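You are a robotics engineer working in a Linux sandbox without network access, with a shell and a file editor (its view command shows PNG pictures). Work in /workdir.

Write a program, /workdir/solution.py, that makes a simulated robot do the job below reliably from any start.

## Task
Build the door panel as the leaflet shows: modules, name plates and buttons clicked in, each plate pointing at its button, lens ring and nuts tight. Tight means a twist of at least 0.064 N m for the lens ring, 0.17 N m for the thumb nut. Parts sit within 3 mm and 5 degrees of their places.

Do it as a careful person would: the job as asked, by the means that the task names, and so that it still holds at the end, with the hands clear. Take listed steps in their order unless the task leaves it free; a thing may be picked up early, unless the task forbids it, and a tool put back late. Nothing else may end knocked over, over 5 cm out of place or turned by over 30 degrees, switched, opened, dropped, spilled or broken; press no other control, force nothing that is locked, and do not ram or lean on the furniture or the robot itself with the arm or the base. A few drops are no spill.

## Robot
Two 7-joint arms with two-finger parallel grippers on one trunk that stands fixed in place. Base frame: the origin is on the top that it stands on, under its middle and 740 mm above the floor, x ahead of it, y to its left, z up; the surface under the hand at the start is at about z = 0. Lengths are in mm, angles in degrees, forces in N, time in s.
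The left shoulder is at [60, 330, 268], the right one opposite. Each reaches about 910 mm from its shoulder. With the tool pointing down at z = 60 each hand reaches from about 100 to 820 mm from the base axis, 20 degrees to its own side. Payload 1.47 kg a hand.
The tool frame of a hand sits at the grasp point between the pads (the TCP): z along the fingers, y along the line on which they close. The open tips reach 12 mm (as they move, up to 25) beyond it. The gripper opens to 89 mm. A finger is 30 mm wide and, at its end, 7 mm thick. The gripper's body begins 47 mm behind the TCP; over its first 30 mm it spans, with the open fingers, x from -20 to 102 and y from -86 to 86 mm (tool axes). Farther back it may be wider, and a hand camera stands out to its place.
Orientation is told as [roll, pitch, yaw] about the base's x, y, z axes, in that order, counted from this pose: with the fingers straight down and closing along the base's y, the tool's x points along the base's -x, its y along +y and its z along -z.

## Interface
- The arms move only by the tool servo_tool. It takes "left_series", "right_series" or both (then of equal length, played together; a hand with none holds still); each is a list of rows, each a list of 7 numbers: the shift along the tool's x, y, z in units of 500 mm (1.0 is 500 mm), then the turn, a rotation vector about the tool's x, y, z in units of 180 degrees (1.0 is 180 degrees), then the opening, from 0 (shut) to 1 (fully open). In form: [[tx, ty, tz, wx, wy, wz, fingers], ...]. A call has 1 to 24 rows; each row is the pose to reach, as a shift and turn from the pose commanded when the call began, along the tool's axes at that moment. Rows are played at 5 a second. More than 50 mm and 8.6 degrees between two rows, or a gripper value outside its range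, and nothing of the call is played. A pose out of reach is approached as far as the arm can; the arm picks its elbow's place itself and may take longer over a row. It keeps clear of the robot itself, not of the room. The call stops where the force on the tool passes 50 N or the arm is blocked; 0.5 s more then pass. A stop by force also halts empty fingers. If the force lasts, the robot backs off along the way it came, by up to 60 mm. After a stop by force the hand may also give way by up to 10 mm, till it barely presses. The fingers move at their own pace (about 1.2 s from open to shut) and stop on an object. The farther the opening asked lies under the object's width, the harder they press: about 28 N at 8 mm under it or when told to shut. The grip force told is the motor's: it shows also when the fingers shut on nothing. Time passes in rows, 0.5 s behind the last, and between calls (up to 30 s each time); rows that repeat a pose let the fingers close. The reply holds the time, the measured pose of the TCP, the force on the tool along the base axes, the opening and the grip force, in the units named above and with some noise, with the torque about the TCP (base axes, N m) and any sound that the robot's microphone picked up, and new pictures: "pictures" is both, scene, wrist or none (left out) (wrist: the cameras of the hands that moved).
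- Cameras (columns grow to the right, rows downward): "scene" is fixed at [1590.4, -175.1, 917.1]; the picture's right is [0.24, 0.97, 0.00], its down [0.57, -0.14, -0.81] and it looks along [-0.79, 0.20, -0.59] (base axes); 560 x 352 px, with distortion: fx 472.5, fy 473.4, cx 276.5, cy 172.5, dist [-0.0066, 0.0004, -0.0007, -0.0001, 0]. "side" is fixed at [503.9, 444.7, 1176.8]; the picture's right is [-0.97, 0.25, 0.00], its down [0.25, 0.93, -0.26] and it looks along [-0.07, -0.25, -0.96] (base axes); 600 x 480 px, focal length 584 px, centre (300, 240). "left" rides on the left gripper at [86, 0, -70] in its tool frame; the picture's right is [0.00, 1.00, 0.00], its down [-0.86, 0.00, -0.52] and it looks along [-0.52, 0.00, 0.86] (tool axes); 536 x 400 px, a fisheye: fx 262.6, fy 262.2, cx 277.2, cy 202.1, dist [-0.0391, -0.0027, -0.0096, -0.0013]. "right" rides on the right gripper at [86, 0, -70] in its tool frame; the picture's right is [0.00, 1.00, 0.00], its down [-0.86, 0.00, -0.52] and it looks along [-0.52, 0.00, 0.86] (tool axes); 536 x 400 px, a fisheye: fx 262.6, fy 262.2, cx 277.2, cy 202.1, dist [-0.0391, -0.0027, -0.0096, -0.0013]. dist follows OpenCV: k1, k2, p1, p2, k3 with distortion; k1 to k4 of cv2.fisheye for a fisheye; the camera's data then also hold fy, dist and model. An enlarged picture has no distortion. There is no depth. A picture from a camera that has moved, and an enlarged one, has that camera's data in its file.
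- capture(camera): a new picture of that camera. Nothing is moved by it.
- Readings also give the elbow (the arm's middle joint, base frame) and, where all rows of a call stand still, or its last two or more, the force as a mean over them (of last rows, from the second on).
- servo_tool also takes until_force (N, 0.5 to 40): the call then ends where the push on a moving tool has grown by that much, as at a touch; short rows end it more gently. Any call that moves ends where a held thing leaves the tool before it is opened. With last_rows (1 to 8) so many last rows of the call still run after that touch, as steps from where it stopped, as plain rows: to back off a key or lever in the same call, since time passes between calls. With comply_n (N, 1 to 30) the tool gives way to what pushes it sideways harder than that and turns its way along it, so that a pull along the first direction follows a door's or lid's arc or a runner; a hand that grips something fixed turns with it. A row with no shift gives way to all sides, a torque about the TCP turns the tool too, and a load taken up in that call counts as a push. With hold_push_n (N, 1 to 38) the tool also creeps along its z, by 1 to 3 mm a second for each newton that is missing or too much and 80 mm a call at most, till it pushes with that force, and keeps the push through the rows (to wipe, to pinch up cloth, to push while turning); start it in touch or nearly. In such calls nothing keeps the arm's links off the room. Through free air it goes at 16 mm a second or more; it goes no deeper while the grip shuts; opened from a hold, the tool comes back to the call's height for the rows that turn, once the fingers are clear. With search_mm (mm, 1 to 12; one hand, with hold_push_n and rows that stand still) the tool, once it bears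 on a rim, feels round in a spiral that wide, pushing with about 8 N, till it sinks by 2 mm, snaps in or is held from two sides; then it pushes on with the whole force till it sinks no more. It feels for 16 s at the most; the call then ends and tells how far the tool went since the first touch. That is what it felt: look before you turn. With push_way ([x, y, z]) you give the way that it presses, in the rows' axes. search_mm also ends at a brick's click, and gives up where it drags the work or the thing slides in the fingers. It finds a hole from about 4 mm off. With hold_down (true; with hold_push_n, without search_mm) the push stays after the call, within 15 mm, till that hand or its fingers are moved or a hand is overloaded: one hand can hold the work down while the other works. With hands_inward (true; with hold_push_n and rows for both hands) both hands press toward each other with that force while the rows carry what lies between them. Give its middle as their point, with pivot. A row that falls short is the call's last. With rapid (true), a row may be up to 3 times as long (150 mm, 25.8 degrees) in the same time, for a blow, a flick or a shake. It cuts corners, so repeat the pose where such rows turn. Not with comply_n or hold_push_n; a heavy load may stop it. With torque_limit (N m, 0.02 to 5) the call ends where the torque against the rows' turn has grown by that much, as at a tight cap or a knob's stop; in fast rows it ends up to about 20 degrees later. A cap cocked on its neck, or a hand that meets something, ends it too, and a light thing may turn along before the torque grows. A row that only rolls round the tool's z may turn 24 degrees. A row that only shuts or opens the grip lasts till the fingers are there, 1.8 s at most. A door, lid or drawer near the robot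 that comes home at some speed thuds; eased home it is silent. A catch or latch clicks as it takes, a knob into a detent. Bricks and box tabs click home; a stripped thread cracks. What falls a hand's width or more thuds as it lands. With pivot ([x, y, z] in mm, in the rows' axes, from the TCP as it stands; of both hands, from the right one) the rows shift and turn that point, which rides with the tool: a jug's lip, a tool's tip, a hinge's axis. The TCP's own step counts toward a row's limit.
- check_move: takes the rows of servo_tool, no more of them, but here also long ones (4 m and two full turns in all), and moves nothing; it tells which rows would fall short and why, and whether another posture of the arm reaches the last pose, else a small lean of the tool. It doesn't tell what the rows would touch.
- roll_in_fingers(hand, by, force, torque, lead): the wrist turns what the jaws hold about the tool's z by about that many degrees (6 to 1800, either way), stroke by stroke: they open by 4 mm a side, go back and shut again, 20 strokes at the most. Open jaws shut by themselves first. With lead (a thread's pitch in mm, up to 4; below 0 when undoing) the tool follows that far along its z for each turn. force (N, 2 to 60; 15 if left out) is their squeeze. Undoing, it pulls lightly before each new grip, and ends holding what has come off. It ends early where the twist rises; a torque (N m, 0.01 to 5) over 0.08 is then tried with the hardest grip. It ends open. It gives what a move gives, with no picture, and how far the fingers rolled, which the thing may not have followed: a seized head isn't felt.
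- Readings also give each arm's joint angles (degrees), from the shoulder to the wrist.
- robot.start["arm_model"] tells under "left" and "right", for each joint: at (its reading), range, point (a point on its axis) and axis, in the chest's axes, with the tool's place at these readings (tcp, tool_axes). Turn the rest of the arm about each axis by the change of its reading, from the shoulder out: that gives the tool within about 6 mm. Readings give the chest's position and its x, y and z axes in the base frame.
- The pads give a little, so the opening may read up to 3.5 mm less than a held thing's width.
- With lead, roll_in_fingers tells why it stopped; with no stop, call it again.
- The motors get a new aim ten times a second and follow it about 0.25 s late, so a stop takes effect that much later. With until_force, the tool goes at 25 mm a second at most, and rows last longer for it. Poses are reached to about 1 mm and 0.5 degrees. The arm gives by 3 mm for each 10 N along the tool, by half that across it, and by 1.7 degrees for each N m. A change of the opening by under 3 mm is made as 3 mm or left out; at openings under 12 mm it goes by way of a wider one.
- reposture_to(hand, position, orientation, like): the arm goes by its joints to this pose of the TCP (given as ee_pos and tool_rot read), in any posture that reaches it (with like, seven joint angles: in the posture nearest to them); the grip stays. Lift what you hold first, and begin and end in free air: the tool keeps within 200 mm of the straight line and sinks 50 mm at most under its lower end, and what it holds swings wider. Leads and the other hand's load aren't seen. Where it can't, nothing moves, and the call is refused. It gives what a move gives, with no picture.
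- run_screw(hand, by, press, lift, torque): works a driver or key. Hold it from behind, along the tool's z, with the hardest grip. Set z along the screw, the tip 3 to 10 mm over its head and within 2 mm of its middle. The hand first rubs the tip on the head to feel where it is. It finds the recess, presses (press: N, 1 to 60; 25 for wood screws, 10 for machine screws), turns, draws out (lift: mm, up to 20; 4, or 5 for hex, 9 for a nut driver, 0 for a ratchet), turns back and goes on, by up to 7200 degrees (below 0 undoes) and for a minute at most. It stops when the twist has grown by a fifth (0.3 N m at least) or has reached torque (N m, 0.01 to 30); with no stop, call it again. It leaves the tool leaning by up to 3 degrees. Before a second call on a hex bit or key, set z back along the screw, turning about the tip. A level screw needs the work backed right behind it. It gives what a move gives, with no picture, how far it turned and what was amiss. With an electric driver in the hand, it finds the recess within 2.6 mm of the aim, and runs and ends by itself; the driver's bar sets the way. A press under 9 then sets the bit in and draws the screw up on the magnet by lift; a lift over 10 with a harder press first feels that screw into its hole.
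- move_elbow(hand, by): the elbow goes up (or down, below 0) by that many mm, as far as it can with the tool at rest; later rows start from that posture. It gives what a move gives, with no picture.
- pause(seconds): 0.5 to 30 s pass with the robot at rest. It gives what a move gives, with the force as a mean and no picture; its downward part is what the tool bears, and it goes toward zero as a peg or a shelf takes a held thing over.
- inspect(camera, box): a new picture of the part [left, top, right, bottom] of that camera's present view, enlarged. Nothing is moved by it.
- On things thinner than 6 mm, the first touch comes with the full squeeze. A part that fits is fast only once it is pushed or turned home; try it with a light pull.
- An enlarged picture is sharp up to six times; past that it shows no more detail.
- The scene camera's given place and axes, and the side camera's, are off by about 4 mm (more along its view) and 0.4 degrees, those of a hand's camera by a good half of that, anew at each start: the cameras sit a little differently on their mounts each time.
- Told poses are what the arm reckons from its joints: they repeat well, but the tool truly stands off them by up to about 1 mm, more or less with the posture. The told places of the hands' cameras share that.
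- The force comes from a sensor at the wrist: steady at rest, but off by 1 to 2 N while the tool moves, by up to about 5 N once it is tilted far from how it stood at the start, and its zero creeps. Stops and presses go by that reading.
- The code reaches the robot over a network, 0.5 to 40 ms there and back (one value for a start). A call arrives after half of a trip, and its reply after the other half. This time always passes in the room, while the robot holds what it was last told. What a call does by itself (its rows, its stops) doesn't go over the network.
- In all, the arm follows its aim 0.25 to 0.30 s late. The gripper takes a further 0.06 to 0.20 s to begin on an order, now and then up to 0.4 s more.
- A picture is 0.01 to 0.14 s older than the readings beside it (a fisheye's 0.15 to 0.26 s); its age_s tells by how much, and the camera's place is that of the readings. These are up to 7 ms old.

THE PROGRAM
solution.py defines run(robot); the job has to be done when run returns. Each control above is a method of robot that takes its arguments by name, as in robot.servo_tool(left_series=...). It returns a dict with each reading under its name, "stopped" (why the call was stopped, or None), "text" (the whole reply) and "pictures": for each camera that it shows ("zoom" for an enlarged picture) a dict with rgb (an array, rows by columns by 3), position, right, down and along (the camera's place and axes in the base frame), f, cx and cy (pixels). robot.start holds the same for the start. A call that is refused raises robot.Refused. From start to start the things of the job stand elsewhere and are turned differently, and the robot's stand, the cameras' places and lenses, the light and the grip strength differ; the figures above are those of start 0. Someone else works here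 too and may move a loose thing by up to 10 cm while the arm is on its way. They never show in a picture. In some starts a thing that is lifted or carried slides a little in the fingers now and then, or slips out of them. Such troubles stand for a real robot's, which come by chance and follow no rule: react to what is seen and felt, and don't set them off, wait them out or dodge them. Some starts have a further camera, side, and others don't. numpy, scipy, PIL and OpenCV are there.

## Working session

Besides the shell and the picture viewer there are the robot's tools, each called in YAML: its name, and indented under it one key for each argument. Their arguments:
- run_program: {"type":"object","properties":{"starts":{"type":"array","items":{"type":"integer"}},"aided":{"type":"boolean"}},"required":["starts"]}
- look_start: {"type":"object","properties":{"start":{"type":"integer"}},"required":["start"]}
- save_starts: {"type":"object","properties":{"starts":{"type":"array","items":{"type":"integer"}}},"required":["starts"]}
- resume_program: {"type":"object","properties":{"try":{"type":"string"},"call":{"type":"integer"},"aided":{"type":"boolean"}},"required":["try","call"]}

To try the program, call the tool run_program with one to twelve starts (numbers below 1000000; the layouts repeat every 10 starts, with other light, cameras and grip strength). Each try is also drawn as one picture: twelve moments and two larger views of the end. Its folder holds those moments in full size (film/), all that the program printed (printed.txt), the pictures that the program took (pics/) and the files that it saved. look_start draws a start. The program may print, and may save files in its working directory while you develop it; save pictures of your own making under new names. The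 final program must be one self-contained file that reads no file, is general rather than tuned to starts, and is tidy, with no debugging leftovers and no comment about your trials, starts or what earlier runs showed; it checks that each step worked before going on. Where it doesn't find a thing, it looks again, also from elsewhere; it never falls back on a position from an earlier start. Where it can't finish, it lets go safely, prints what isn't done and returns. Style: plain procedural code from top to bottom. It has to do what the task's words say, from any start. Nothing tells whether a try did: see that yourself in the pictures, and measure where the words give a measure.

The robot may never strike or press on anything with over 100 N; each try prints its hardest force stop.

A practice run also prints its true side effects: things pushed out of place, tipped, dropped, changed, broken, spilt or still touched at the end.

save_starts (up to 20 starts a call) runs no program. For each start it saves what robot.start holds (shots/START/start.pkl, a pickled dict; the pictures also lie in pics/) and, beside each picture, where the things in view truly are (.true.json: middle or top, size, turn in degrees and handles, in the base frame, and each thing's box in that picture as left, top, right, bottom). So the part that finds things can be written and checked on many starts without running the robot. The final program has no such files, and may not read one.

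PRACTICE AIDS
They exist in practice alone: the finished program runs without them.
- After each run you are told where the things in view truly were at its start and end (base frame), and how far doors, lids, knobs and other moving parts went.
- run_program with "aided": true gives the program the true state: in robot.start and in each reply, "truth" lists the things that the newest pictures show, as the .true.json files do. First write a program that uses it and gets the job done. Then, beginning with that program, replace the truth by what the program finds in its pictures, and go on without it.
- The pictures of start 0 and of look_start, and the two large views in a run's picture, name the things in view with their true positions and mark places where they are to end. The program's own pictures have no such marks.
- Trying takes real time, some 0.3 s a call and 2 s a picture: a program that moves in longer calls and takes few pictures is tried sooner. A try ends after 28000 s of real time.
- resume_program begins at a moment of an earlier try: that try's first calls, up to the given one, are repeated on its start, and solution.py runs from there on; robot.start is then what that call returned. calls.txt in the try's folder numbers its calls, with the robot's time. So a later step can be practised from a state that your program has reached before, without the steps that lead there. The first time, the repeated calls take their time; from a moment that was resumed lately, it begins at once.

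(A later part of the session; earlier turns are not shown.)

```bash
cd /workdir; cat src/d_arm.py src/e_room.py src/f_move.py
```

```text
# ---------------------------------------------------------------- the arms

HANDS = ("left", "right")
OTHER = {"left": "right", "right": "left"}
MIRROR = {"left": -1, "right": 1}
ELBOWS = (0, -25, 25, -50, 50, -115, -135, -155)  # beyond 90, the shoulder's housing goes to the outer side
PARKED = {"left": ((65, 540, 380, 0, 0, 0), -115), "right": ((8, 290, 430, 0, 0, 0), 0)}  # polar pose and elbow
ARM = {}


def learn_arm(hand, start):
    model = start["arm_model"][hand]
    chest = pose_of_axes(*start["chest axes"], start["chest position"])
    points = apply(chest, model["point"])
    ARM[hand] = dict(at=np.array(model["at"]), range=np.array(model["range"]), points=points, shoulder=points[1],
                     axes=unit(np.array(model["axis"]) @ chest[:3, :3].T),
                     tcp=chest @ pose_of_axes(*model["tool_axes"], model["tcp"]))
    home = from_polar(hand, PARKED[hand][0])
    ARM[hand].update(home=home, parked=posture(hand, home[None], PARKED[hand][1])[0])


def forward(hand, joints):
    """The joints' points and axes and the tool's pose, for each row of joint angles."""
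    arm = ARM[hand]
    steps = pose(arm["points"], arm["axes"] * (joints - arm["at"])[..., None]) @ pose(-arm["points"])
    for k in range(1, 7):
        steps[:, k] = steps[:, k - 1] @ steps[:, k]
    points, axes = ((steps[..., :3, :3] @ arm[key][..., None])[..., 0] for key in ("points", "axes"))
    return points + steps[..., :3, 3], axes, steps[:, 6] @ arm["tcp"]


def solve(hand, poses, joints, free, rounds):
    """Joint angles for the tool poses, from the given ones on, and how far they miss."""
    for _ in range(rounds):
        points, axes, T = forward(hand, joints)
        error = np.c_[poses[:, :3, 3] - T[:, :3, 3], 300 * np.radians(turn_of(poses @ inverse(T)))]
        J = np.concatenate([np.cross(axes, T[:, None, :3, 3] - points), 300 * axes], 2) * free[:, None]
        step = np.degrees(J @ np.linalg.solve(np.swapaxes(J, 1, 2) @ J + 50 * np.eye(6), error[..., None]))[..., 0]
        joints = joints + step / np.maximum(np.abs(step).max(1, keepdims=True) / 30, 1)
    return joints, length(error)


def polar(hand, T):
    """A tool pose as bearing, distance and height from the shoulder, and its lean and facing there."""
    out = T[..., :3, 3] - ARM[hand]["shoulder"] * (1, 1, 0)
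    local = spin(-heading(out)) @ T
    lean = turn_onto(-UP, local[..., :3, 2])
    facing = heading((pose(turn=-lean) @ local)[..., :3, 0])
    return np.stack([heading(out), length(out[..., :2]), out[..., 2], lean[..., 0], lean[..., 1], facing], -1)


def from_polar(hand, p):
    p = np.asarray(p, float)
    shift, lean = p[..., [1, 0, 2]] * (1, 0, 1), p[..., 3:6] * (1, 1, 0)
    foot = pose(ARM[hand]["shoulder"] * (1, 1, 0))
    return foot @ spin(p[..., 0]) @ pose(shift, lean) @ spin(p[..., 5] + 180) @ DOWN


def posture(hand, poses, elbow):
    """The joint angles for each tool pose with the elbow swung by this angle, and how far they miss."""
    p = polar(hand, poses)
    joints = np.tile(vec(0, 15 if abs(elbow) < 90 else -15, elbow, 110, 0, 55, 0), (len(poses), 1))
    joints[:, 0], joints[:, 6] = MIRROR[hand] * p[:, 0] - elbow, -MIRROR[hand] * p[:, 5]
    return solve(hand, poses, joints, vec(1, 1, 0, 1, 1, 1, 1), 12)


def arm_balls(hand, joints):
    """Balls that fill the arm, from its column to the hand, four to a link: centres and radii."""
    points, axes, T = forward(hand, joints)
    shoulder, top, elbow, wrist, flange = (points[:, k] for k in (1, 2, 3, 5, 6))
    side, hinge, nod = (MIRROR[hand] * axes[:, k] for k in (1, 3, 5))
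    upper, fore, z = unit(top - shoulder), MIRROR[hand] * axes[:, 4], T[:, :3, 2]
    knee = wrist - fore * np.sum(fore * (wrist - elbow), 1, keepdims=True)
    links = ((shoulder - 220 * UP, shoulder - 90 * UP, 52), (shoulder - 25 * side, shoulder + 65 * side, 56),
             (shoulder + 60 * side + 75 * upper, shoulder + 20 * side + 150 * upper, 68),
             (shoulder + 180 * upper, top - 30 * upper, 50), (elbow + 20 * hinge, elbow - 65 * hinge, 62),
             (0.4 * elbow + 0.6 * knee - 50 * hinge + 50 * fore, knee + 130 * fore, 50),
             (knee + 170 * fore, wrist - 60 * fore, 42), (wrist - 45 * nod, wrist + 45 * nod, 42),
             (flange - 110 * z, flange + 60 * z, 44), (apply(T, (0, 0, -30)), apply(T, (70, 0, -100)), 50))
    shares = np.linspace(0, 1, 4)
    return (np.stack([a + (b - a) * s for a, b, _ in links for s in shares], 1),
            np.repeat([radius for *_, radius in links], len(shares)))


# ---------------------------------------------------------------- what stands where
# A thing has a name, a kind, a shape and a pose. While a hand holds it, "hand" names that hand
# and "hold" is the tool's pose in the thing's frame.

THINGS = []
ARM_MARGIN = dict(leaflet=8, trunk=8, panel=8, table=35)


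def add_thing(name, kind, T):
    THINGS.append(dict(name=name, kind=kind, form=SHAPES[kind], pose=T, hand=None, hold=None, done=False, tried=[]))
    return THINGS[-1]


def things_of(*kinds):
    return [thing for thing in THINGS if thing["kind"] in kinds]


def resting(*but):
    """The things that no hand holds, without the given ones."""
    return [thing for thing in THINGS if not thing["hand"] and not any(thing is other for other in but)]


def held(hand):
    return next((thing for thing in THINGS if thing["hand"] == hand), None)


def centre(thing):
    return apply(thing["pose"], thing["form"]["middle"])


def corners_of(thing):
    return apply(thing["pose"], thing["form"]["corners"])


def clearance(form, poses, things, far=25.0):
    """The least distance of a shape from the things in each of its poses, up to far."""
    room = np.full(len(poses), far, float)
    for thing in things:
        other, relative = thing["form"], inverse(thing["pose"]) @ poses
        spread = apply(relative, form["corners"]) - other["middle"]
        outside = np.maximum(spread.min(1), -spread.max(1)) - other["size"] / 2
        near = np.flatnonzero((outside.max(1) < room) & (room > -3))
        if len(near):
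            inward = distance(other["solids"], apply(relative[near], form["points"])).min(1)
            outward = distance(form["solids"], apply(inverse(relative[near]), other["points"])).min(1)
            room[near] = np.minimum(room[near], np.minimum(inward, outward))
    return room


def arm_ease(hand, joints, miss):
    """How much room the arm has in each posture: to its limits, itself, the parked arm and tall things."""
    low, high = ARM[hand]["range"].T
    ease = np.minimum(joints - low, high - joints).min(1) - 5
    ease = np.minimum(ease, np.minimum(joints[:, 3] - 38, joints[:, 5] - 4))  # elbow and wrist stay bent
    balls, radii = arm_balls(hand, joints)
    parked = arm_balls(OTHER[hand], ARM[OTHER[hand]]["parked"])[0]
    for others, sizes, own in ((balls[:, :12], radii[:12], np.r_[24:36]), (parked, radii + 12, np.r_[24:36, 39])):
        apart = length(others[:, :, None] - balls[:, None, own]) - sizes[:, None] - radii[own]
        ease = np.minimum(ease, apart.min((1, 2)))
    for thing in things_of(*ARM_MARGIN):
        if not thing["hand"]:
            room = distance(thing["form"]["solids"], apply(inverse(thing["pose"]), balls[:, 4:36])) - radii[4:36]
            ease = np.minimum(ease, room.min(1) - ARM_MARGIN[thing["kind"]])
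    return np.where(miss < 1, ease, -100)


def strain(joints, ease):
    """A cost for postures with little room left, a swung elbow, or the wrist rolled far or nearly straight."""
    return (np.maximum(12 - ease, 0) / 6 + np.abs(joints[:, 2]) / 70 + np.maximum(np.abs(joints[:, 6]) - 110, 0) / 25
            + np.maximum(30 - joints[:, 5], 0) / 15)


def best_posture(hand, poses):
    """For each tool pose the joint angles with the least strain, and that strain (infinite if there are none)."""
    best, least = np.zeros((len(poses), 7)), np.full(len(poses), np.inf)
    hopeful = length(apply(poses, (0, 0, -230)) - ARM[hand]["shoulder"]) < 720
    for elbow in ELBOWS:
        todo = np.flatnonzero(hopeful & (least > abs(elbow) / 70 + 0.3))
        if len(todo):
            joints, miss = posture(hand, poses[todo], elbow)
            ease = arm_ease(hand, joints, miss)
            cost = np.where(ease > 0, strain(joints, ease), np.inf)
            better = cost < least[todo]
            best[todo[better]], least[todo[better]] = joints[better], cost[better]
    return best, least


# ---------------------------------------------------------------- moving and taking pictures

STATE = {}
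OPENING = {}
LENS = {}
FULL_GAP, PARTS_TOP = 88.8, 45.0


def order(control, **arguments):
    try:
        reply = getattr(STATE["robot"], control)(**arguments)
    except STATE["robot"].Refused as refusal:
        raise Trouble(f"{control} was refused: {refusal}")
    STATE.update(reply, clicks=STATE["clicks"] + ("snap" in reply["text"]))
    return reply


def tool(hand):
    turn = Rotation.from_euler("xyz", STATE[hand + "_tool_rot"], degrees=True).as_rotvec()
    return pose(STATE[hand + "_ee_pos"], np.degrees(turn)) @ DOWN


def gap(hand):
    return STATE[hand + "_finger_gap"]


def force_on(hand):
    return vec(*STATE[hand + "_wrist_force"])


def joints_of(hand):
    return np.array([STATE[hand + "_joint angles"]])


def series(hand, poses):
    steps = inverse(tool(hand)) @ np.array(poses)
    turns, fingers = turn_of(steps), np.full(len(steps), np.clip(OPENING[hand] / FULL_GAP, 0, 1))
    for before, turn in zip(turns, turns[1:]):
        if length(turn - before) > 180:
            turn -= 360 * unit(turn)
    return {hand + "_series": np.c_[steps[:, :3, 3] / 500, turns / 180, fingers].tolist()}


def play(hand, poses, **options):
    """Plays tool poses as rows of one call, and keeps track of what the hand holds."""
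    reply = order("servo_tool", **series(hand, poses), **options)
    thing = held(hand)
    if thing:
        thing["pose"] = tool(hand) @ inverse(thing["hold"])
        if gap(hand) < thing["width"] - min(5, thing["width"] / 2):
            thing.update(hand=None, lost=True)
            raise Trouble(f"the {thing['name']} slipped out of the fingers")
    return reply


def set_fingers(hand, opening):
    OPENING[hand] = opening
    return play(hand, [tool(hand)])


def follow(hand, poses):
    """Goes through poses in free air."""
    poses = list(poses)
    for _ in range(len(poses) // 22 + 4):
        stop = play(hand, poses[:22])["stopped"]
        if stop and "left the tool" not in stop:
            raise Trouble(f"the {hand} hand was {stop}")
        apart = [length(T[:3, 3] - tool(hand)[:3, 3]) + 5 * length(turn_of(T @ inverse(tool(hand)))) for T in poses[:22]]
        poses = poses[np.argmin(apart) if stop else 22:]
        if not poses:
            return
    raise Trouble(f"the {hand} hand keeps stopping")


def line(A, B, step, angle=7):
    """Poses on the straight way from A to B."""
    shift, turn = B[:3, 3] - A[:3, 3], turn_of(B @ inverse(A))
    count = int(max(length(shift) / step, length(turn) / angle)) + 1
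    return [pose(shift * k / count) @ turned_about(A, A[:3, 3], turn * k / count) for k in range(1, count + 1)]


def glide(hand, T, step=30):
    follow(hand, line(tool(hand), T, step) + [T])


def settle(hand, T, tolerance):
    """Takes up what is left between the tool and its aim."""
    for _ in range(3):
        if length(tool(hand)[:3, 3] - T[:3, 3]) < tolerance and length(turn_of(T @ inverse(tool(hand)))) < tolerance:
            break
        glide(hand, T)


def touch(hand, T, force, step=5):
    """Goes straight toward T, and tells whether the tool met something on the way."""
    for _ in range(3):
        stop = play(hand, line(tool(hand), T, step)[:24], until_force=force)["stopped"]
        if not stop or "left the tool" not in stop:
            break
    return bool(stop)


def reposture(hand, T, joints):
    """Takes the arm by its joints to this tool pose, in this posture."""
    angles = Rotation.from_matrix((T @ DOWN)[:3, :3]).as_euler("xyz", degrees=True)
    order("reposture_to", hand=hand, position=T[:3, 3].tolist(), orientation=angles.tolist(), like=joints.tolist())


def swing(hand, stops, fine):
    """Tool poses through polar stops, in steps that servo_tool takes, each cut into so many parts."""
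    poses = []
    for a, b in zip(stops, stops[1:]):
        probe = from_polar(hand, np.linspace(a, b, 9))
        shifts, turns = length(np.diff(probe[:, :3, 3], axis=0)), length(turn_of(probe[1:] @ inverse(probe[:-1])))
        count = int(8 * max(shifts.max() / 44, turns.max() / 7.5)) + 1
        poses += list(from_polar(hand, np.linspace(a, b, count * fine + 1)[1:]))
    return np.array(poses)


def hand_room(hand, poses):
    """The room around the hand and what it holds in each pose; parts may lie anywhere on the table."""
    thing, narrow = held(hand), round(min(gap(hand), OPENING[hand]))
    bodies = [(thing["form"], poses @ inverse(thing["hold"]))] if thing else []
    bodies.append((hand_shape(narrow, round(max(gap(hand), OPENING[hand]))), poses))
    return np.min([np.minimum(clearance(form, T, resting()), apply(T, form["corners"])[..., 2].min(1) - PARTS_TOP)
                   for form, T in bodies], 0)


def ways(hand, target):
    """The rows of ways to the target on which the hand touches nothing, the lowest first."""
    a, b = polar(hand, tool(hand)), polar(hand, target)
    a[5] += 360 * round((-MIRROR[hand] * joints_of(hand)[0, 6] - a[5]) / 360)
    margin = min(12, *hand_room(hand, np.array([tool(hand), target]))) - 1.5
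    for rise, pull in [(None, 0), *product((0, 30, 70, 130, 210, 300), (0, 0.8))]:
        ups = [] if rise is None else [p + (0, 0, max(a[2], b[2]) + rise - p[2], 0, 0, 0) for p in (a, b)]
        for up, p in zip(ups, (a, b)):
            up[1] += np.clip(np.clip(p[1], 330, 560) - p[1], *(pull * (up[2] - p[2]) * vec(-1, 1)))
        if hand_room(hand, swing(hand, [a, *ups, b], 3)).min() >= margin:
            yield swing(hand, [a, *ups, b], 4 if held(hand) and held(hand)["kind"] == "leaflet" else 1)


def posture_costs(hand, starts, miss, poses):
    """What it costs to bring the arm into each of these postures and to follow the poses from there."""
    now, here = joints_of(hand), tool(hand)
    steps = [(joints, miss) for joints in np.linspace(now, starts, 9)]
    for T in poses:
        steps.append(solve(hand, np.tile(T, (len(starts), 1, 1)), steps[-1][0], np.ones(7), 4))
    ease = arm_ease(hand, *map(np.concatenate, zip(*steps))).reshape(len(steps), -1)
    costs = strain(steps[-1][0], ease[9:].min(0)) + np.abs(starts - now).max(1) / 200
    costs[ease.min(0) < min(0, ease[0, 0]) - 2] = np.inf
    for k in np.flatnonzero(costs < costs[0]):
        swept = forward(hand, np.linspace(now[0], starts[k], 9))[2]
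        if hand_room(hand, swept @ inverse(swept[0]) @ here).min() < min(5, hand_room(hand, here[None])[0] - 3):
            costs[k] = np.inf
    return costs


def set_elbow(hand, poses):
    """Swings the elbow, if need be, so that the arm can follow these poses; tells whether it can."""
    elbows = list(ELBOWS)
    for reluctance in (0.8, 20, 20, np.inf):
        options = [(joints_of(hand), [0])] + [posture(hand, tool(hand)[None], elbow) for elbow in elbows]
        starts, miss = map(np.concatenate, zip(*options))
        costs = posture_costs(hand, starts, miss, poses) + np.r_[0, [reluctance] * len(elbows)]
        best = np.argmin(costs)
        if best == 0:
            return costs[0] < np.inf
        del elbows[best - 1]
        with suppress(Trouble):
            reposture(hand, tool(hand), starts[best])
    return False


def in_reach(hand, poses):
    some = np.unique(np.linspace(0, len(poses) - 1, 24).round().astype(int))
    return "every row is in reach" in order("check_move", **series(hand, poses[some]))["text"]


def travel(hand, target, opening=None, alone=True):
    """Goes to the target, clear of everything; tells whether there was a way."""
    if alone:
        park(OTHER[hand])
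    before = OPENING[hand]
    OPENING[hand] = before if opening is None else opening
    for poses in ways(hand, target):
        if set_elbow(hand, poses) and in_reach(hand, poses):
            follow(hand, [*poses, target, target])
            return True
    OPENING[hand] = before
    return False


def go(hand, target, opening=None, alone=True):
    """Goes to the target, if need be by way of a pose in which the arm can change its posture freely."""
    if travel(hand, target, opening, alone):
        return
    here, there = polar(hand, tool(hand)), polar(hand, target)
    for way in ((there[0], 440, 220), (here[0], 440, 220), (20 * MIRROR[hand], 500, 320)):
        if travel(hand, from_polar(hand, (*way, 0, 0, there[5])), None, alone):
            if travel(hand, target, opening, alone):
                return
    raise Trouble(f"the {hand} hand finds no free way")


def park(hand):
    """Takes an arm out of the other's way."""
    home, parked = ARM[hand]["home"], ARM[hand]["parked"]
    if length(tool(hand)[:3, 3] - home[:3, 3]) > 30:
        go(hand, home, alone=False)
    if np.abs(joints_of(hand) - parked).max() > 20:
        with suppress(Trouble):
            reposture(hand, home, parked[0])


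def photo(hand, points, border=0):
    """An enlarged picture of these points from the hand's camera."""
    lens, local = LENS[hand], apply(inverse(tool(hand) @ MOUNT[hand]), points)
    off = np.radians(angle_between(local, UP))
    bent = off * np.polyval([*lens["dist"][::-1], 1], off ** 2)
    size = np.array(lens["rgb"].shape[1::-1]) - 1
    pixels = np.clip((lens["cx"], lens["cy"]) + lens["f"] * bent[:, None] * unit(local[:, :2]), 0, size)
    half = int(np.clip(np.ptp(pixels, axis=0).max() / 2 + lens["f"] * border / length(local).mean(), 40, 150))
    u, v = np.clip((pixels.min(0) + pixels.max(0)) / 2, half, size - half).astype(int).tolist()
    picture = order("inspect", camera=hand, box=[u - half, v - half, u + half, v + half])["pictures"]["zoom"]
    return make_view(picture, hand, tool(hand), gap(hand))


def begin(robot):
    STATE.update(robot.start, robot=robot, clicks=0, rounds=0)
    THINGS.clear()
    add_thing("table", "table", pose())
    add_thing("trunk", "trunk", pose())
    for hand in HANDS:
        learn_arm(hand, robot.start)
        add_thing(hand + " arm", "column", pose(ARM[hand]["shoulder"] * (1, 1, 0)))
        LENS[hand], OPENING[hand] = robot.start["pictures"][hand], FULL_GAP
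        MOUNT[hand] = inverse(tool(hand)) @ pose_of_axes(*(LENS[hand][k] for k in ("right", "down", "along", "position")))
```

```bash
cd /workdir; cat src/g_find.py src/g_look.py src/h_scene.py
```

```text
# ---------------------------------------------------------------- searching a plane
# The views are laid onto planes at several heights. Edges that really lie at a height fall
# together there, and a shape is sought by summing them along its own edges.

CELL, LEVEL = 1.5, 4.0
AROUND = np.array(list(product((-1, 0, 1), repeat=3)))


def cells(low, high):
    xs, ys = np.meshgrid(*(np.arange(a, b, CELL) for a, b in zip(low, high)))
    return np.dstack([xs, ys, 0 * xs])


def shown_cells(view, points, others):
    coarse = points[::6, ::6]
    shown = seen(view, coarse.reshape(-1, 3), others).reshape(coarse.shape[:2])
    shown = np.kron(ndimage.binary_erosion(shown, border_value=1), np.ones((6, 6), int))
    return shown[:points.shape[0], :points.shape[1]]


def edge_maps(views, plane, grid, others=(), fine=1):
    """A function that gives, for a height and one of 8 directions, how well the views show such edges."""
    @lru_cache(maxsize=None)
    def field(level):
        total, count = np.zeros(grid.shape[:2], np.complex64), np.full(grid.shape[:2], 0.4, np.float32)
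        points = apply(plane, grid + level * LEVEL * UP)
        for view in views:
            shown = shown_cells(view, points, others)
            for window in ndimage.find_objects(shown):
                pixels = project(view, points[window])
                image = sample(view["colour"], cv2.resize(pixels, None, fx=fine, fy=fine))
                slope = (cv2.Sobel(image, cv2.CV_32F, 1, 0) + 1j * cv2.Sobel(image, cv2.CV_32F, 0, 1)) * fine / 8
                doubled = np.sum(slope ** 2, 2).reshape(len(pixels), fine, -1, fine).mean((1, 3))
                strength = np.sqrt(np.abs(doubled)) + 1e-3
                total[window] += shown[window] * doubled / strength / (
                    cv2.dilate(strength, np.ones((5, 5))) + 1 + 2 * view["grain"])
                count[window] += shown[window]
        return total / count

    @lru_cache(maxsize=None)
    def layer(level, direction):
        return (-120 * np.real(field(level) * np.exp(-1j * np.pi / 4 * direction))).astype(np.int16)

    return layer


def top_edges(form, T, count):
    """Some of the edge samples that show from above, with rare directions favoured: points, directions."""
    above = apply(inverse(T), T[:3, 3] + 1e5 * UP)
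    edges = facing_edges(form["edges"], above, 0.5)
    edges = edges[~hidden(form["solids"], edges[:, :3], above, 0.5)]
    directions = np.round(heading(edges[:, 3:6] @ T[:3, :3].T) / 22.5).astype(int) % 8
    shares = np.cumsum(edges[:, 14] / np.bincount(directions)[directions] ** 0.5)
    chosen = np.searchsorted(shares, (np.arange(count) + 0.5) / count * shares[-1])
    return apply(T, edges[chosen, :3]), directions[chosen].tolist()


def search(form, starts, layer, grid, filled=None):
    """The likeliest places of a shape, each a shift of one of its start poses, with their scores.

    filled tells how likely something lies in each cell: it should under the shape, and not around it.
    """
    height, width = grid.shape[:2]
    best, which = np.full((height, width), -9999, np.int16), np.zeros((height, width), int)
    filled = None if filled is None else (200 * filled).astype(np.int16)
    for k, T in enumerate(starts):
        points, directions = top_edges(form, T, 80)
        maps = [layer(round(z / LEVEL), direction) for z, direction in zip(points[:, 2], directions)]
        if filled is not None:
            signs = AROUND[(np.abs(AROUND @ T[2, :3]) < 0.6) & AROUND.any(1)][:8]
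            probes = [signs * (form["size"] / 2 + margin) for margin in (-4, 12)]
            points = np.r_[points, apply(T, form["middle"] + np.concatenate(probes))]
            maps += [filled] * len(signs) + [-filled // 2] * len(signs)
        total = np.zeros_like(best)
        for image, (x, y) in zip(maps, np.round(points[:, :2] / CELL).astype(int).tolist()):
            total[max(0, -y):max(0, height - y), max(0, -x):max(0, width - x)] += image[
                max(0, y):max(0, height + y), max(0, x):max(0, width + x)]
        which[total > best] = k
        best = np.maximum(best, total)
    peaks = np.argwhere((best == ndimage.maximum_filter(best, int(form["size"].min() / CELL / 4) | 3)) & (best > 1200))
    peaks = sorted(map(tuple, peaks), key=lambda cell: -best[cell])
    return [(pose(grid[cell]) @ starts[which[cell]], best[cell] / 9600) for cell in peaks[:150]]


def lying(form, up, yaw, height):
    """The shape with this direction up, its middle over the origin and its foot at this height."""
    T = spin(yaw) @ pose(turn=turn_onto(vec(*up), UP))
    return pose(-apply(T, form["middle"]) * (1, 1, 0) + (height - apply(T, form["corners"])[:, 2].min()) * UP) @ T


def period_of(kind, up):
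    return PERIOD[kind] if abs(up[2]) == 1 else 360


def ways_to_lie(kind, up, heights):
    form, period = SHAPES[kind], period_of(kind, up)
    count = max(1, round(period * length(form["size"][:2]) / 500))
    return [lying(form, up, period * k / count, height) for k in range(count) for height in heights]


# ---------------------------------------------------------------- looking

TALL = ("leaflet", "trunk", "column")
SIGHT = unit(vec(-0.23, 0, 1))
SURVEY = [*product(["left"], ((230, 450), (310, 320), (400, 210), (500, 100), (330, -60), (220, 50), (90, 130), (140, 230))),
          *product(["right"], ((440, 20), (610, -10), (720, -130), (800, -250), (670, -400), (560, -290), (450, -170),
                               (290, -190)))]
TABLE = vec(-590, -245), vec(590, 300)  # where parts can lie, in the panel's frame
BEARINGS = {"left": (-68, 65), "right": (8, 60)}


def gaze(hand, origin, point, facing):
    """The tool pose that puts the camera at the origin and shows the point clear of the fingers."""
    T = spin(np.asarray(facing) + 180) @ DOWN
    return pose(origin, turn_onto(apply(T, SIGHT), point - origin)) @ T @ pose(-MOUNT[hand][:3, 3])


def overview(hand, spot, height=470):
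    """A wide view of a spot on the table from high above, or None if there is no way there."""
    point, shoulder = vec(*spot, 0), ARM[hand]["shoulder"] * (1, 1, 0)
    bearing = np.clip(heading(point - shoulder), *BEARINGS[hand])
    origin = shoulder + apply(spin(bearing), (np.clip(length(point - shoulder), 340, 620), 0, height))
    if travel(hand, gaze(hand, origin, point, bearing), FULL_GAP):
        return photo(hand, [point], 0.47 * length(point - origin))
    return None


def overviews(stops):
    """Wide views of these spots, each by its hand. Every round of looking is from a little elsewhere."""
    STATE["rounds"] += 1
    aside = apply(spin(137 * STATE["rounds"]), (35, 0, 0))[:2] * (STATE["rounds"] > 1)
    return [view for view in (overview(hand, spot + aside) for hand, spot in stops) if view]


def in_sight(hand, points):
    """Whether the hand's camera has a near and free view of the points from above, as it stands."""
    E = tool(hand) @ MOUNT[hand]
    slopes = apply(inverse(E), points)
    slopes = slopes[:, :2] / np.maximum(slopes[:, 2:], 1)
    free = not any(hidden(thing["form"]["solids"], apply(inverse(thing["pose"]), points),
                          apply(inverse(thing["pose"]), E[:3, 3]), 0).any() for thing in things_of(*TALL))
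    return (free and np.all((slopes > (-0.7, -0.05)) & (slopes < 0.7)) and length(points - E[:3, 3]).max() < 340
            and angle_between(E[:3, 3] - points, UP).max() < 42)


def come_to_see(hand, point, far, facing, earlier=(), opening=FULL_GAP):
    """Brings the camera that far from a point, facing about that way, and not where earlier ones stood."""
    ways = np.array([apply(spin(a) @ pose(turn=(0, slant, 0)), UP) for slant in (14, 28, 42) for a in range(0, 360, 30)])
    ways, turns = np.tile(ways, (12, 1)), np.repeat(np.arange(-180, 180, 30), len(ways))
    origins = point + far * apply(spin(facing), ways)
    poses = gaze(hand, origins, point, facing + turns)
    cost = np.abs(turns) / 50 + angle_between(poses[:, :3, 2], -UP) / 20 + best_posture(hand, poses)[1]
    if len(earlier):
        cost += np.maximum(26 - angle_between(origins[:, None] - point, np.array(earlier) - point).min(1), 0) / 3
    for thing in things_of(*TALL):
        back = inverse(thing["pose"])
        cost += 10 * hidden(thing["form"]["solids"], apply(back, origins), apply(back, point), -10)
    poses = poses[[k for k in np.argsort(cost)[:60] if cost[k] < np.inf]]
    return any(travel(hand, T, opening) for T in poses[hand_room(hand, poses) > 15][:6])


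# ---------------------------------------------------------------- finding the things

def raised_points(views):
    """Points well above the table, from features that two views share."""
    sift, matcher = cv2.SIFT_create(1200, contrastThreshold=0.02), cv2.BFMatcher()
    features, points = [], [np.zeros((0, 3))]
    for view in views:
        keys, codes = sift.detectAndCompute(cv2.cvtColor(view["rgb"], cv2.COLOR_RGB2GRAY), None)
        if len(keys) > 10:
            rays = np.c_[(cv2.KeyPoint_convert(keys) - view["centre"]) / view["f"], np.ones(len(keys))]
            features.append((eye(view)[:3, 3], unit(rays @ eye(view)[:3, :3].T), codes))
    for (a, rays_a, codes_a), (b, rays_b, codes_b) in combinations(features, 2):
        if 50 < length(a - b) < 350:
            pairs = np.array([(m.queryIdx, m.trainIdx) for m, second in matcher.knnMatch(codes_a, codes_b, 2)
                              if m.distance < 0.8 * second.distance], int).reshape(-1, 2)
            u, v = rays_a[pairs[:, 0]], rays_b[pairs[:, 1]]
            across = np.cross(u, v)
            far = np.sum(np.cross(b - a, v) * across, 1) / (length(across) ** 2 + 1e-9)
            met = a + far[:, None] * u
            points.append(met[(np.abs(unit(across) @ (b - a)) < 4) & (far > 120) & (met[:, 2] > 45) & (met[:, 2] < 330)])
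    return np.concatenate(points)


def main_plane(points):
    """A frame on the plane that holds most of the points, and how many it holds."""
    a, b, c = points[np.random.default_rng(0).integers(len(points), size=(3, 1500))]
    normals = unit(np.cross(b - a, c - a))
    near = (np.abs(normals @ points.T - np.sum(normals * a, 1)[:, None]) < 4) & (length(normals) > 0.5)[:, None]
    chosen = points[near[np.argmax(near.sum(1))]]
    middle = np.median(chosen, 0)
    normal = np.linalg.svd(chosen - chosen.mean(0), full_matrices=False)[2][2]
    normal = normal * np.sign(normal[2])
    return pose(middle + normal * (normal @ (chosen.mean(0) - middle)), turn_onto(UP, normal)), len(chosen)


def find_leaflet(views):
    """The pose of the leaflet's stand, or None."""
    form, points = SHAPES["leaflet"], raised_points(views)
    plane, count = main_plane(points) if len(points) > 30 else (None, 0)
    if count < 30:
        return None
    grid = cells((-400, -400), (400, 400))
    found = search(form, spin(np.arange(360)) @ pose((0, -150, 0)), edge_maps(views, plane, grid), grid)
    return fit(form, plane @ found[0][0], views, (4, 4, 4, 1.5, 1.5, 1.5), (6, 4, 3, 2, 2)) if found else None


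def find_panel(views):
    """The pose of the panel's chassis on its mat, or None."""
    form, grid, others = SHAPES["panel"], cells((100, -400), (800, 400)), things_of("leaflet")
    found = search(form, ways_to_lie("panel", UP, [MAT_TOP]), edge_maps(views, pose(), grid, others), grid)
    slack = (5, 5, 0.1, 0.05, 0.05, 2)
    fits = [fit(SHAPES["station"], T, views, slack, (12, 9, 6, 4, 3, 2), others) for T, _ in found[:3]]
    scores = [edge_score(SHAPES["station"], T, views, others, 2.5) for T in fits]
    return fits[np.argmax(scores)] if max(scores, default=0) > 0.2 else None


def panel():
    return things_of("panel")[0]


def screens(*but):
    """The things that can hide a part from a camera."""
    return [thing for thing in resting(*but) if thing["kind"] not in ("table", "mat")]


def mat_rim(points):
    """How far points in the panel's frame lie outside the mat, seen from above."""
    return np.max(np.abs(points[..., :2] - SHAPES["mat"]["middle"][:2]) - SHAPES["mat"]["size"][:2] / 2, -1)


def clutter(views, grid, others):
    """How unlike the bare mat or table (0 to 1) each cell of a grid in the panel's frame looks."""
    rim = mat_rim(grid)
    points, maps = apply(panel()["pose"], grid - MAT_TOP * (rim > 0)[..., None] * UP), []
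    for view in views:
        shown = (shown_cells(view, points, others) > 0) & (np.abs(rim) > 4)
        image = np.log(cv2.GaussianBlur(sample(view["rgb"], project(view, points)).astype(np.float32), (0, 0), 1) + 8)
        image = np.dstack([150 * image.mean(2), 500 * np.diff(image, axis=2)])
        for ground in (shown & (rim < 0), shown & (rim > 0)):
            image[ground] -= np.median(image[ground], 0) if ground.any() else 0
        image = image * shown[..., None] + 128
        coarse = np.pad(np.clip(image[::3, ::3], 0, 255).astype(np.uint8), ((1, 1), (1, 1), (0, 0)), constant_values=128)
        image -= cv2.resize(cv2.medianBlur(coarse, 27)[1:-1, 1:-1], image.shape[1::-1])
        image[..., 0] = np.maximum(image[..., 0], 0.4 * image[..., 0])  # shadows count less
        maps.append(np.where(shown, length(image), np.inf))
    count = np.isfinite(maps).sum(0)
    typical = np.take_along_axis(np.sort(maps, 0), count[None] // 2, 0)[0]
    return np.where(count > 0, np.clip(typical / np.where(rim < 0, 15, 36) - 0.6, 0, 1), 0.3)


def footprints(things, grid, margin):
    """The cells of a grid in the panel's frame that lie under the things, or within a margin of them."""
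    covered = np.zeros(grid.shape[:2], np.uint8)
    for thing in things:
        for body in thing["form"]["solids"]:
            corners = apply(inverse(panel()["pose"]) @ thing["pose"], body["corners"]) - grid[0, 0]
            cv2.fillConvexPoly(covered, cv2.convexHull(np.round(corners[:, :2] / CELL).astype(np.int32)), 1)
    return cv2.distanceTransform(1 - covered, cv2.DIST_L2, 5) * CELL <= margin


def blobs(filled, grid, least):
    """The cells of each patch of clutter that no known thing explains and that has this area at least."""
    patches = cv2.morphologyEx((filled > 0.5).astype(np.uint8), cv2.MORPH_CLOSE, np.ones((7, 7)))
    labels, count = ndimage.label(ndimage.binary_opening(patches & ~footprints(screens(), grid, 5), np.ones((4, 4))))
    found = (grid[labels == k + 1] for k in range(count))
    return [blob for blob in found if len(blob) * CELL ** 2 >= least]


def propped(form, T):
    """The pose tilted as if the shape lay across the mat's rim."""
    points = apply(T, form["corners"])
    ground = MAT_TOP * (mat_rim(apply(inverse(panel()["pose"]), points)) < 0)
    foot = vec(*points.mean(0)[:2], points[:, 2].min())
    x, y, height = np.linalg.lstsq(np.c_[(points - foot)[:, :2], np.ones(len(points))], ground, rcond=None)[0]
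    return lifted(turned_about(T, foot, turn_onto(UP, vec(-x, -y, 1))), height - foot[2])


def levelled(kind, T):
    """The pose made exactly level if the part lies nearly so, wholly on the mat or wholly off it."""
    form = SHAPES[kind]
    up = min((apply(T, way) - T[:3, 3] for way in RESTS[kind]), key=lambda way: angle_between(way, UP))
    level = turned_about(T, apply(T, form["middle"]), turn_onto(up, UP))
    points = apply(level, form["corners"])
    on_mat = mat_rim(apply(inverse(panel()["pose"]), points)) < 0
    level = lifted(level, MAT_TOP * on_mat.any() - points[:, 2].min())
    shift = length(points - apply(T, form["corners"])).max() + length(apply(level, form["corners"]) - points).max()
    return level if on_mat.all() == on_mat.any() and shift < 3 else T


def name_of(kind, T, views):
    """What a part is called: name plates differ by colour."""
    if kind != "plate":
        return kind
    points = apply(T, SHAPES[kind]["middle"]) + 2.5 * AROUND
    red, green, blue = np.median(np.concatenate([sample(v["rgb"], project(v, points)) for v in views]), 0) + 1.0
    return ("green" if green > 1.25 * red else "yellow" if red > 1.7 * blue else "white") + " plate"


def hands_by_distance(point):
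    return sorted(HANDS, key=lambda hand: length(point - ARM[hand]["shoulder"]))


def bearing_of(hand, point):
    return heading(point - ARM[hand]["shoulder"])


def from_new_side(points, origin, views):
    """Whether a camera at the origin sees the points from another side than the views do."""
    middle = points.mean(0)
    return all(angle_between(origin - middle, eye(view)[:3, 3] - points).min() > 13 for view in views)


def sharp_views(points, views):
    """The views that show the points large and unhidden, each from another side."""
    middle, span, sharp = points.mean(0), length(np.ptp(points, axis=0)), []
    for view in views[::-1]:
        scale = view["f"] / max(apply(inverse(eye(view)), middle)[2], 50)
        if (scale > min(2.6, 230 / span) and from_new_side(points, eye(view)[:3, 3], sharp)
                and seen(view, points, screens()).mean() > 0.7):
            sharp.append(view)
    return sharp


def study(spots, views):
    """Adds views until each spot, a cloud of points, shows sharply from two sides."""
    for points in spots:
        middle, span = points.mean(0), length(np.ptp(points, axis=0))
        for hand in np.repeat(hands_by_distance(middle), 2).tolist():
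            sharp = sharp_views(points, views)
            earlier = [eye(view)[:3, 3] + point - middle for view in sharp for point in points[::4]]
            if len(sharp) >= 2 or not come_to_see(hand, middle, max(200, span), bearing_of(hand, middle), earlier):
                continue
            for other in spots:
                sharp = sharp_views(other, views)
                if other is points or (len(sharp) < 2 and in_sight(hand, other)
                                       and from_new_side(other, (tool(hand) @ MOUNT[hand])[:3, 3], sharp)):
                    views.append(photo(hand, other, 35))


def merit_of(form, T, views, others):
    """How well a resting part's pose explains the views."""
    support = clearance(form, T[None], things_of("table", "mat") + others)[0]
    return edge_score(form, T, views, others) * (0.95 + 0.05 * T[2, 2]) - 0.04 * max(abs(support) - 1, 0)


def best_fit(kind, starts, views, others, lean=1):
    """The best pose of a resting part from several starts: merit, kind, pose. A level start may lean that much."""
    form, fits = SHAPES[kind], []
    for T in starts:
        plumb = np.abs(T[2, :3]) > 0.999
        slack = (3, 3, 3, *np.where(plumb | ~plumb.any(), 8, lean))
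        fits.append(fit(form, T, views, slack, (3, 2, 1.5, 1, 0.7, 0.5), others))
    return max(((merit_of(form, T, views, others), kind, T) for T in fits), key=lambda option: option[0])


def aside(T):
    return pose([(0, 0, 0), (2, 0, 0), (-2, 0, 0), (0, 2, 0), (0, -2, 0)]) @ T


def nearby(kind, T):
    """Poses that a fit may have missed: a little aside, the other way round, or the right way up."""
    middle = pose(SHAPES[kind]["middle"] * UP)
    turned = T @ middle @ pose(turn=180 * np.eye(3)) @ inverse(middle)
    return [*aside(T), *(other for other in turned if other[2, 2] > -0.7)]


def fits_in(kind, views, layer, grid, filled, effort, heights=(-MAT_TOP, 0)):
    """The likeliest poses of a kind of part on a grid, some for each way to lie, with their merit."""
    form, others = SHAPES[kind], screens()
    for up in RESTS[kind]:
        peaks = [T for T, _ in search(form, ways_to_lie(kind, up, heights), layer, grid, filled)[:30]]
        peaks = panel()["pose"] @ np.reshape(peaks, (-1, 4, 4))
        peaks = peaks[clearance(form, peaks, others) > -3][:1 + effort ** 2]
        for T, turn in product(peaks, {period_of(kind, up) * k / 2 / effort for k in range(2 * effort)}):
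            level = turned_about(T, apply(T, form["middle"] * UP), turn * UP)
            tilted = propped(form, level)
            starts = [level, tilted] if np.abs(tilted - level)[2].max() > 0.02 else [level]
            yield best_fit(kind, starts, views, others, effort ** 3)


def find_parts(names, wide, low, high):
    """Looks for the named parts in a region of the panel's frame and adds them; returns the names left."""
    names, views, grid = list(names), [], cells(low, high)
    for (group, area), (least, effort) in product(((LARGE, 700), (SMALL, 130)), ((0.45, 1), (0.3, 2))):
        kinds, options = sorted({name.split()[-1] for name in names} & set(group)), []
        if not kinds:
            continue
        filled = clutter(wide, grid, screens())
        patches = sorted(blobs(filled, grid, area), key=lambda blob: blob[:, 0].mean())
        spots = [apply(panel()["pose"], blob[::len(blob) // 30 + 1] + 8 * UP) for blob in patches]
        study(spots, views)
        for blob, points in zip(patches, spots):
            sharp, window = sharp_views(points, views)[:3], cells(blob.min(0)[:2] - 20, blob.max(0)[:2] + 20)
            layer = edge_maps(sharp, panel()["pose"], window, screens(), fine=3)
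            inside = sample(filled.astype(np.float32), (window - grid[0, 0])[..., :2] / CELL)
            fits = [option for kind in kinds if sharp and SHAPES[kind]["size"].max() < 1.5 * length(np.ptp(blob, axis=0)) + 10
                    for option in fits_in(kind, sharp, layer, window, inside, effort)]
            for _, kind, T in sorted(fits, key=lambda option: -option[0])[:6]:
                merit, _, T = best_fit(kind, nearby(kind, T), sharp, screens())
                options.append((merit, name_of(kind, T, sharp), levelled(kind, T)))
        for merit, name, T in sorted(options, key=lambda option: -option[0]):
            kind = name.split()[-1]
            if merit > least and name in names and clearance(SHAPES[kind], T[None], screens())[0] > -3:
                add_thing(name, kind, T)
                note(name, THINGS[-1], merit, T)
                names.remove(name)
    return names


def find_on_panel(name):
    """Looks for a part that has fallen onto the panel, and adds it."""
    kind, views, options = name.split()[-1], [], []
    for x in (-110, 0, 110):
        window = cells((x - 75, -60), (x + 75, 60))
        points = apply(panel()["pose"], window[20:-20:10, 20:-20:10].reshape(-1, 3) + 50 * UP)
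        study([points], views)
        sharp = sharp_views(points, views)[:3]
        layer = edge_maps(sharp, panel()["pose"], window, things_of(*TALL), fine=3)
        for _, _, T in fits_in(kind, sharp, layer, window, None, 2, PANEL_TOP + vec(0, 6, 12, 18)):
            if name_of(kind, T, sharp) == name and clearance(SHAPES[kind], T[None], screens(panel()))[0] > -3:
                options.append((merit_of(SHAPES[kind], T, sharp, screens()), T))
    merit, T = max(options, key=lambda option: option[0], default=(0, None))
    if merit > 0.3:
        add_thing(name, kind, T)
        note(name, THINGS[-1], merit, T)


def calibrate(hand, views):
    """Corrects the mount of a hand's camera from views of the panel with the hand turned different ways."""
    for x, turn in ((-60, -80), (-90, 0), (90, 0), (60, 80)):
        point = apply(panel()["pose"], (x, 0, PANEL_TOP))
        if come_to_see(hand, point, 250, bearing_of(hand, point) + turn):
            views.append(photo(hand, [point], 120))
    own, slack = [view for view in views if view["hand"] == hand], (3, 3, 0.1, 0.05, 0.05, 0.5)
    T = fit(SHAPES["station"], panel()["pose"], own, slack, (5, 4, 3, 2, 1.5), things_of("leaflet"), hand)
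    return fit(SHAPES["panel"], T, own, slack, (1.5, 1, 0.7, 0.5, 0.5), things_of("leaflet"), hand)
```

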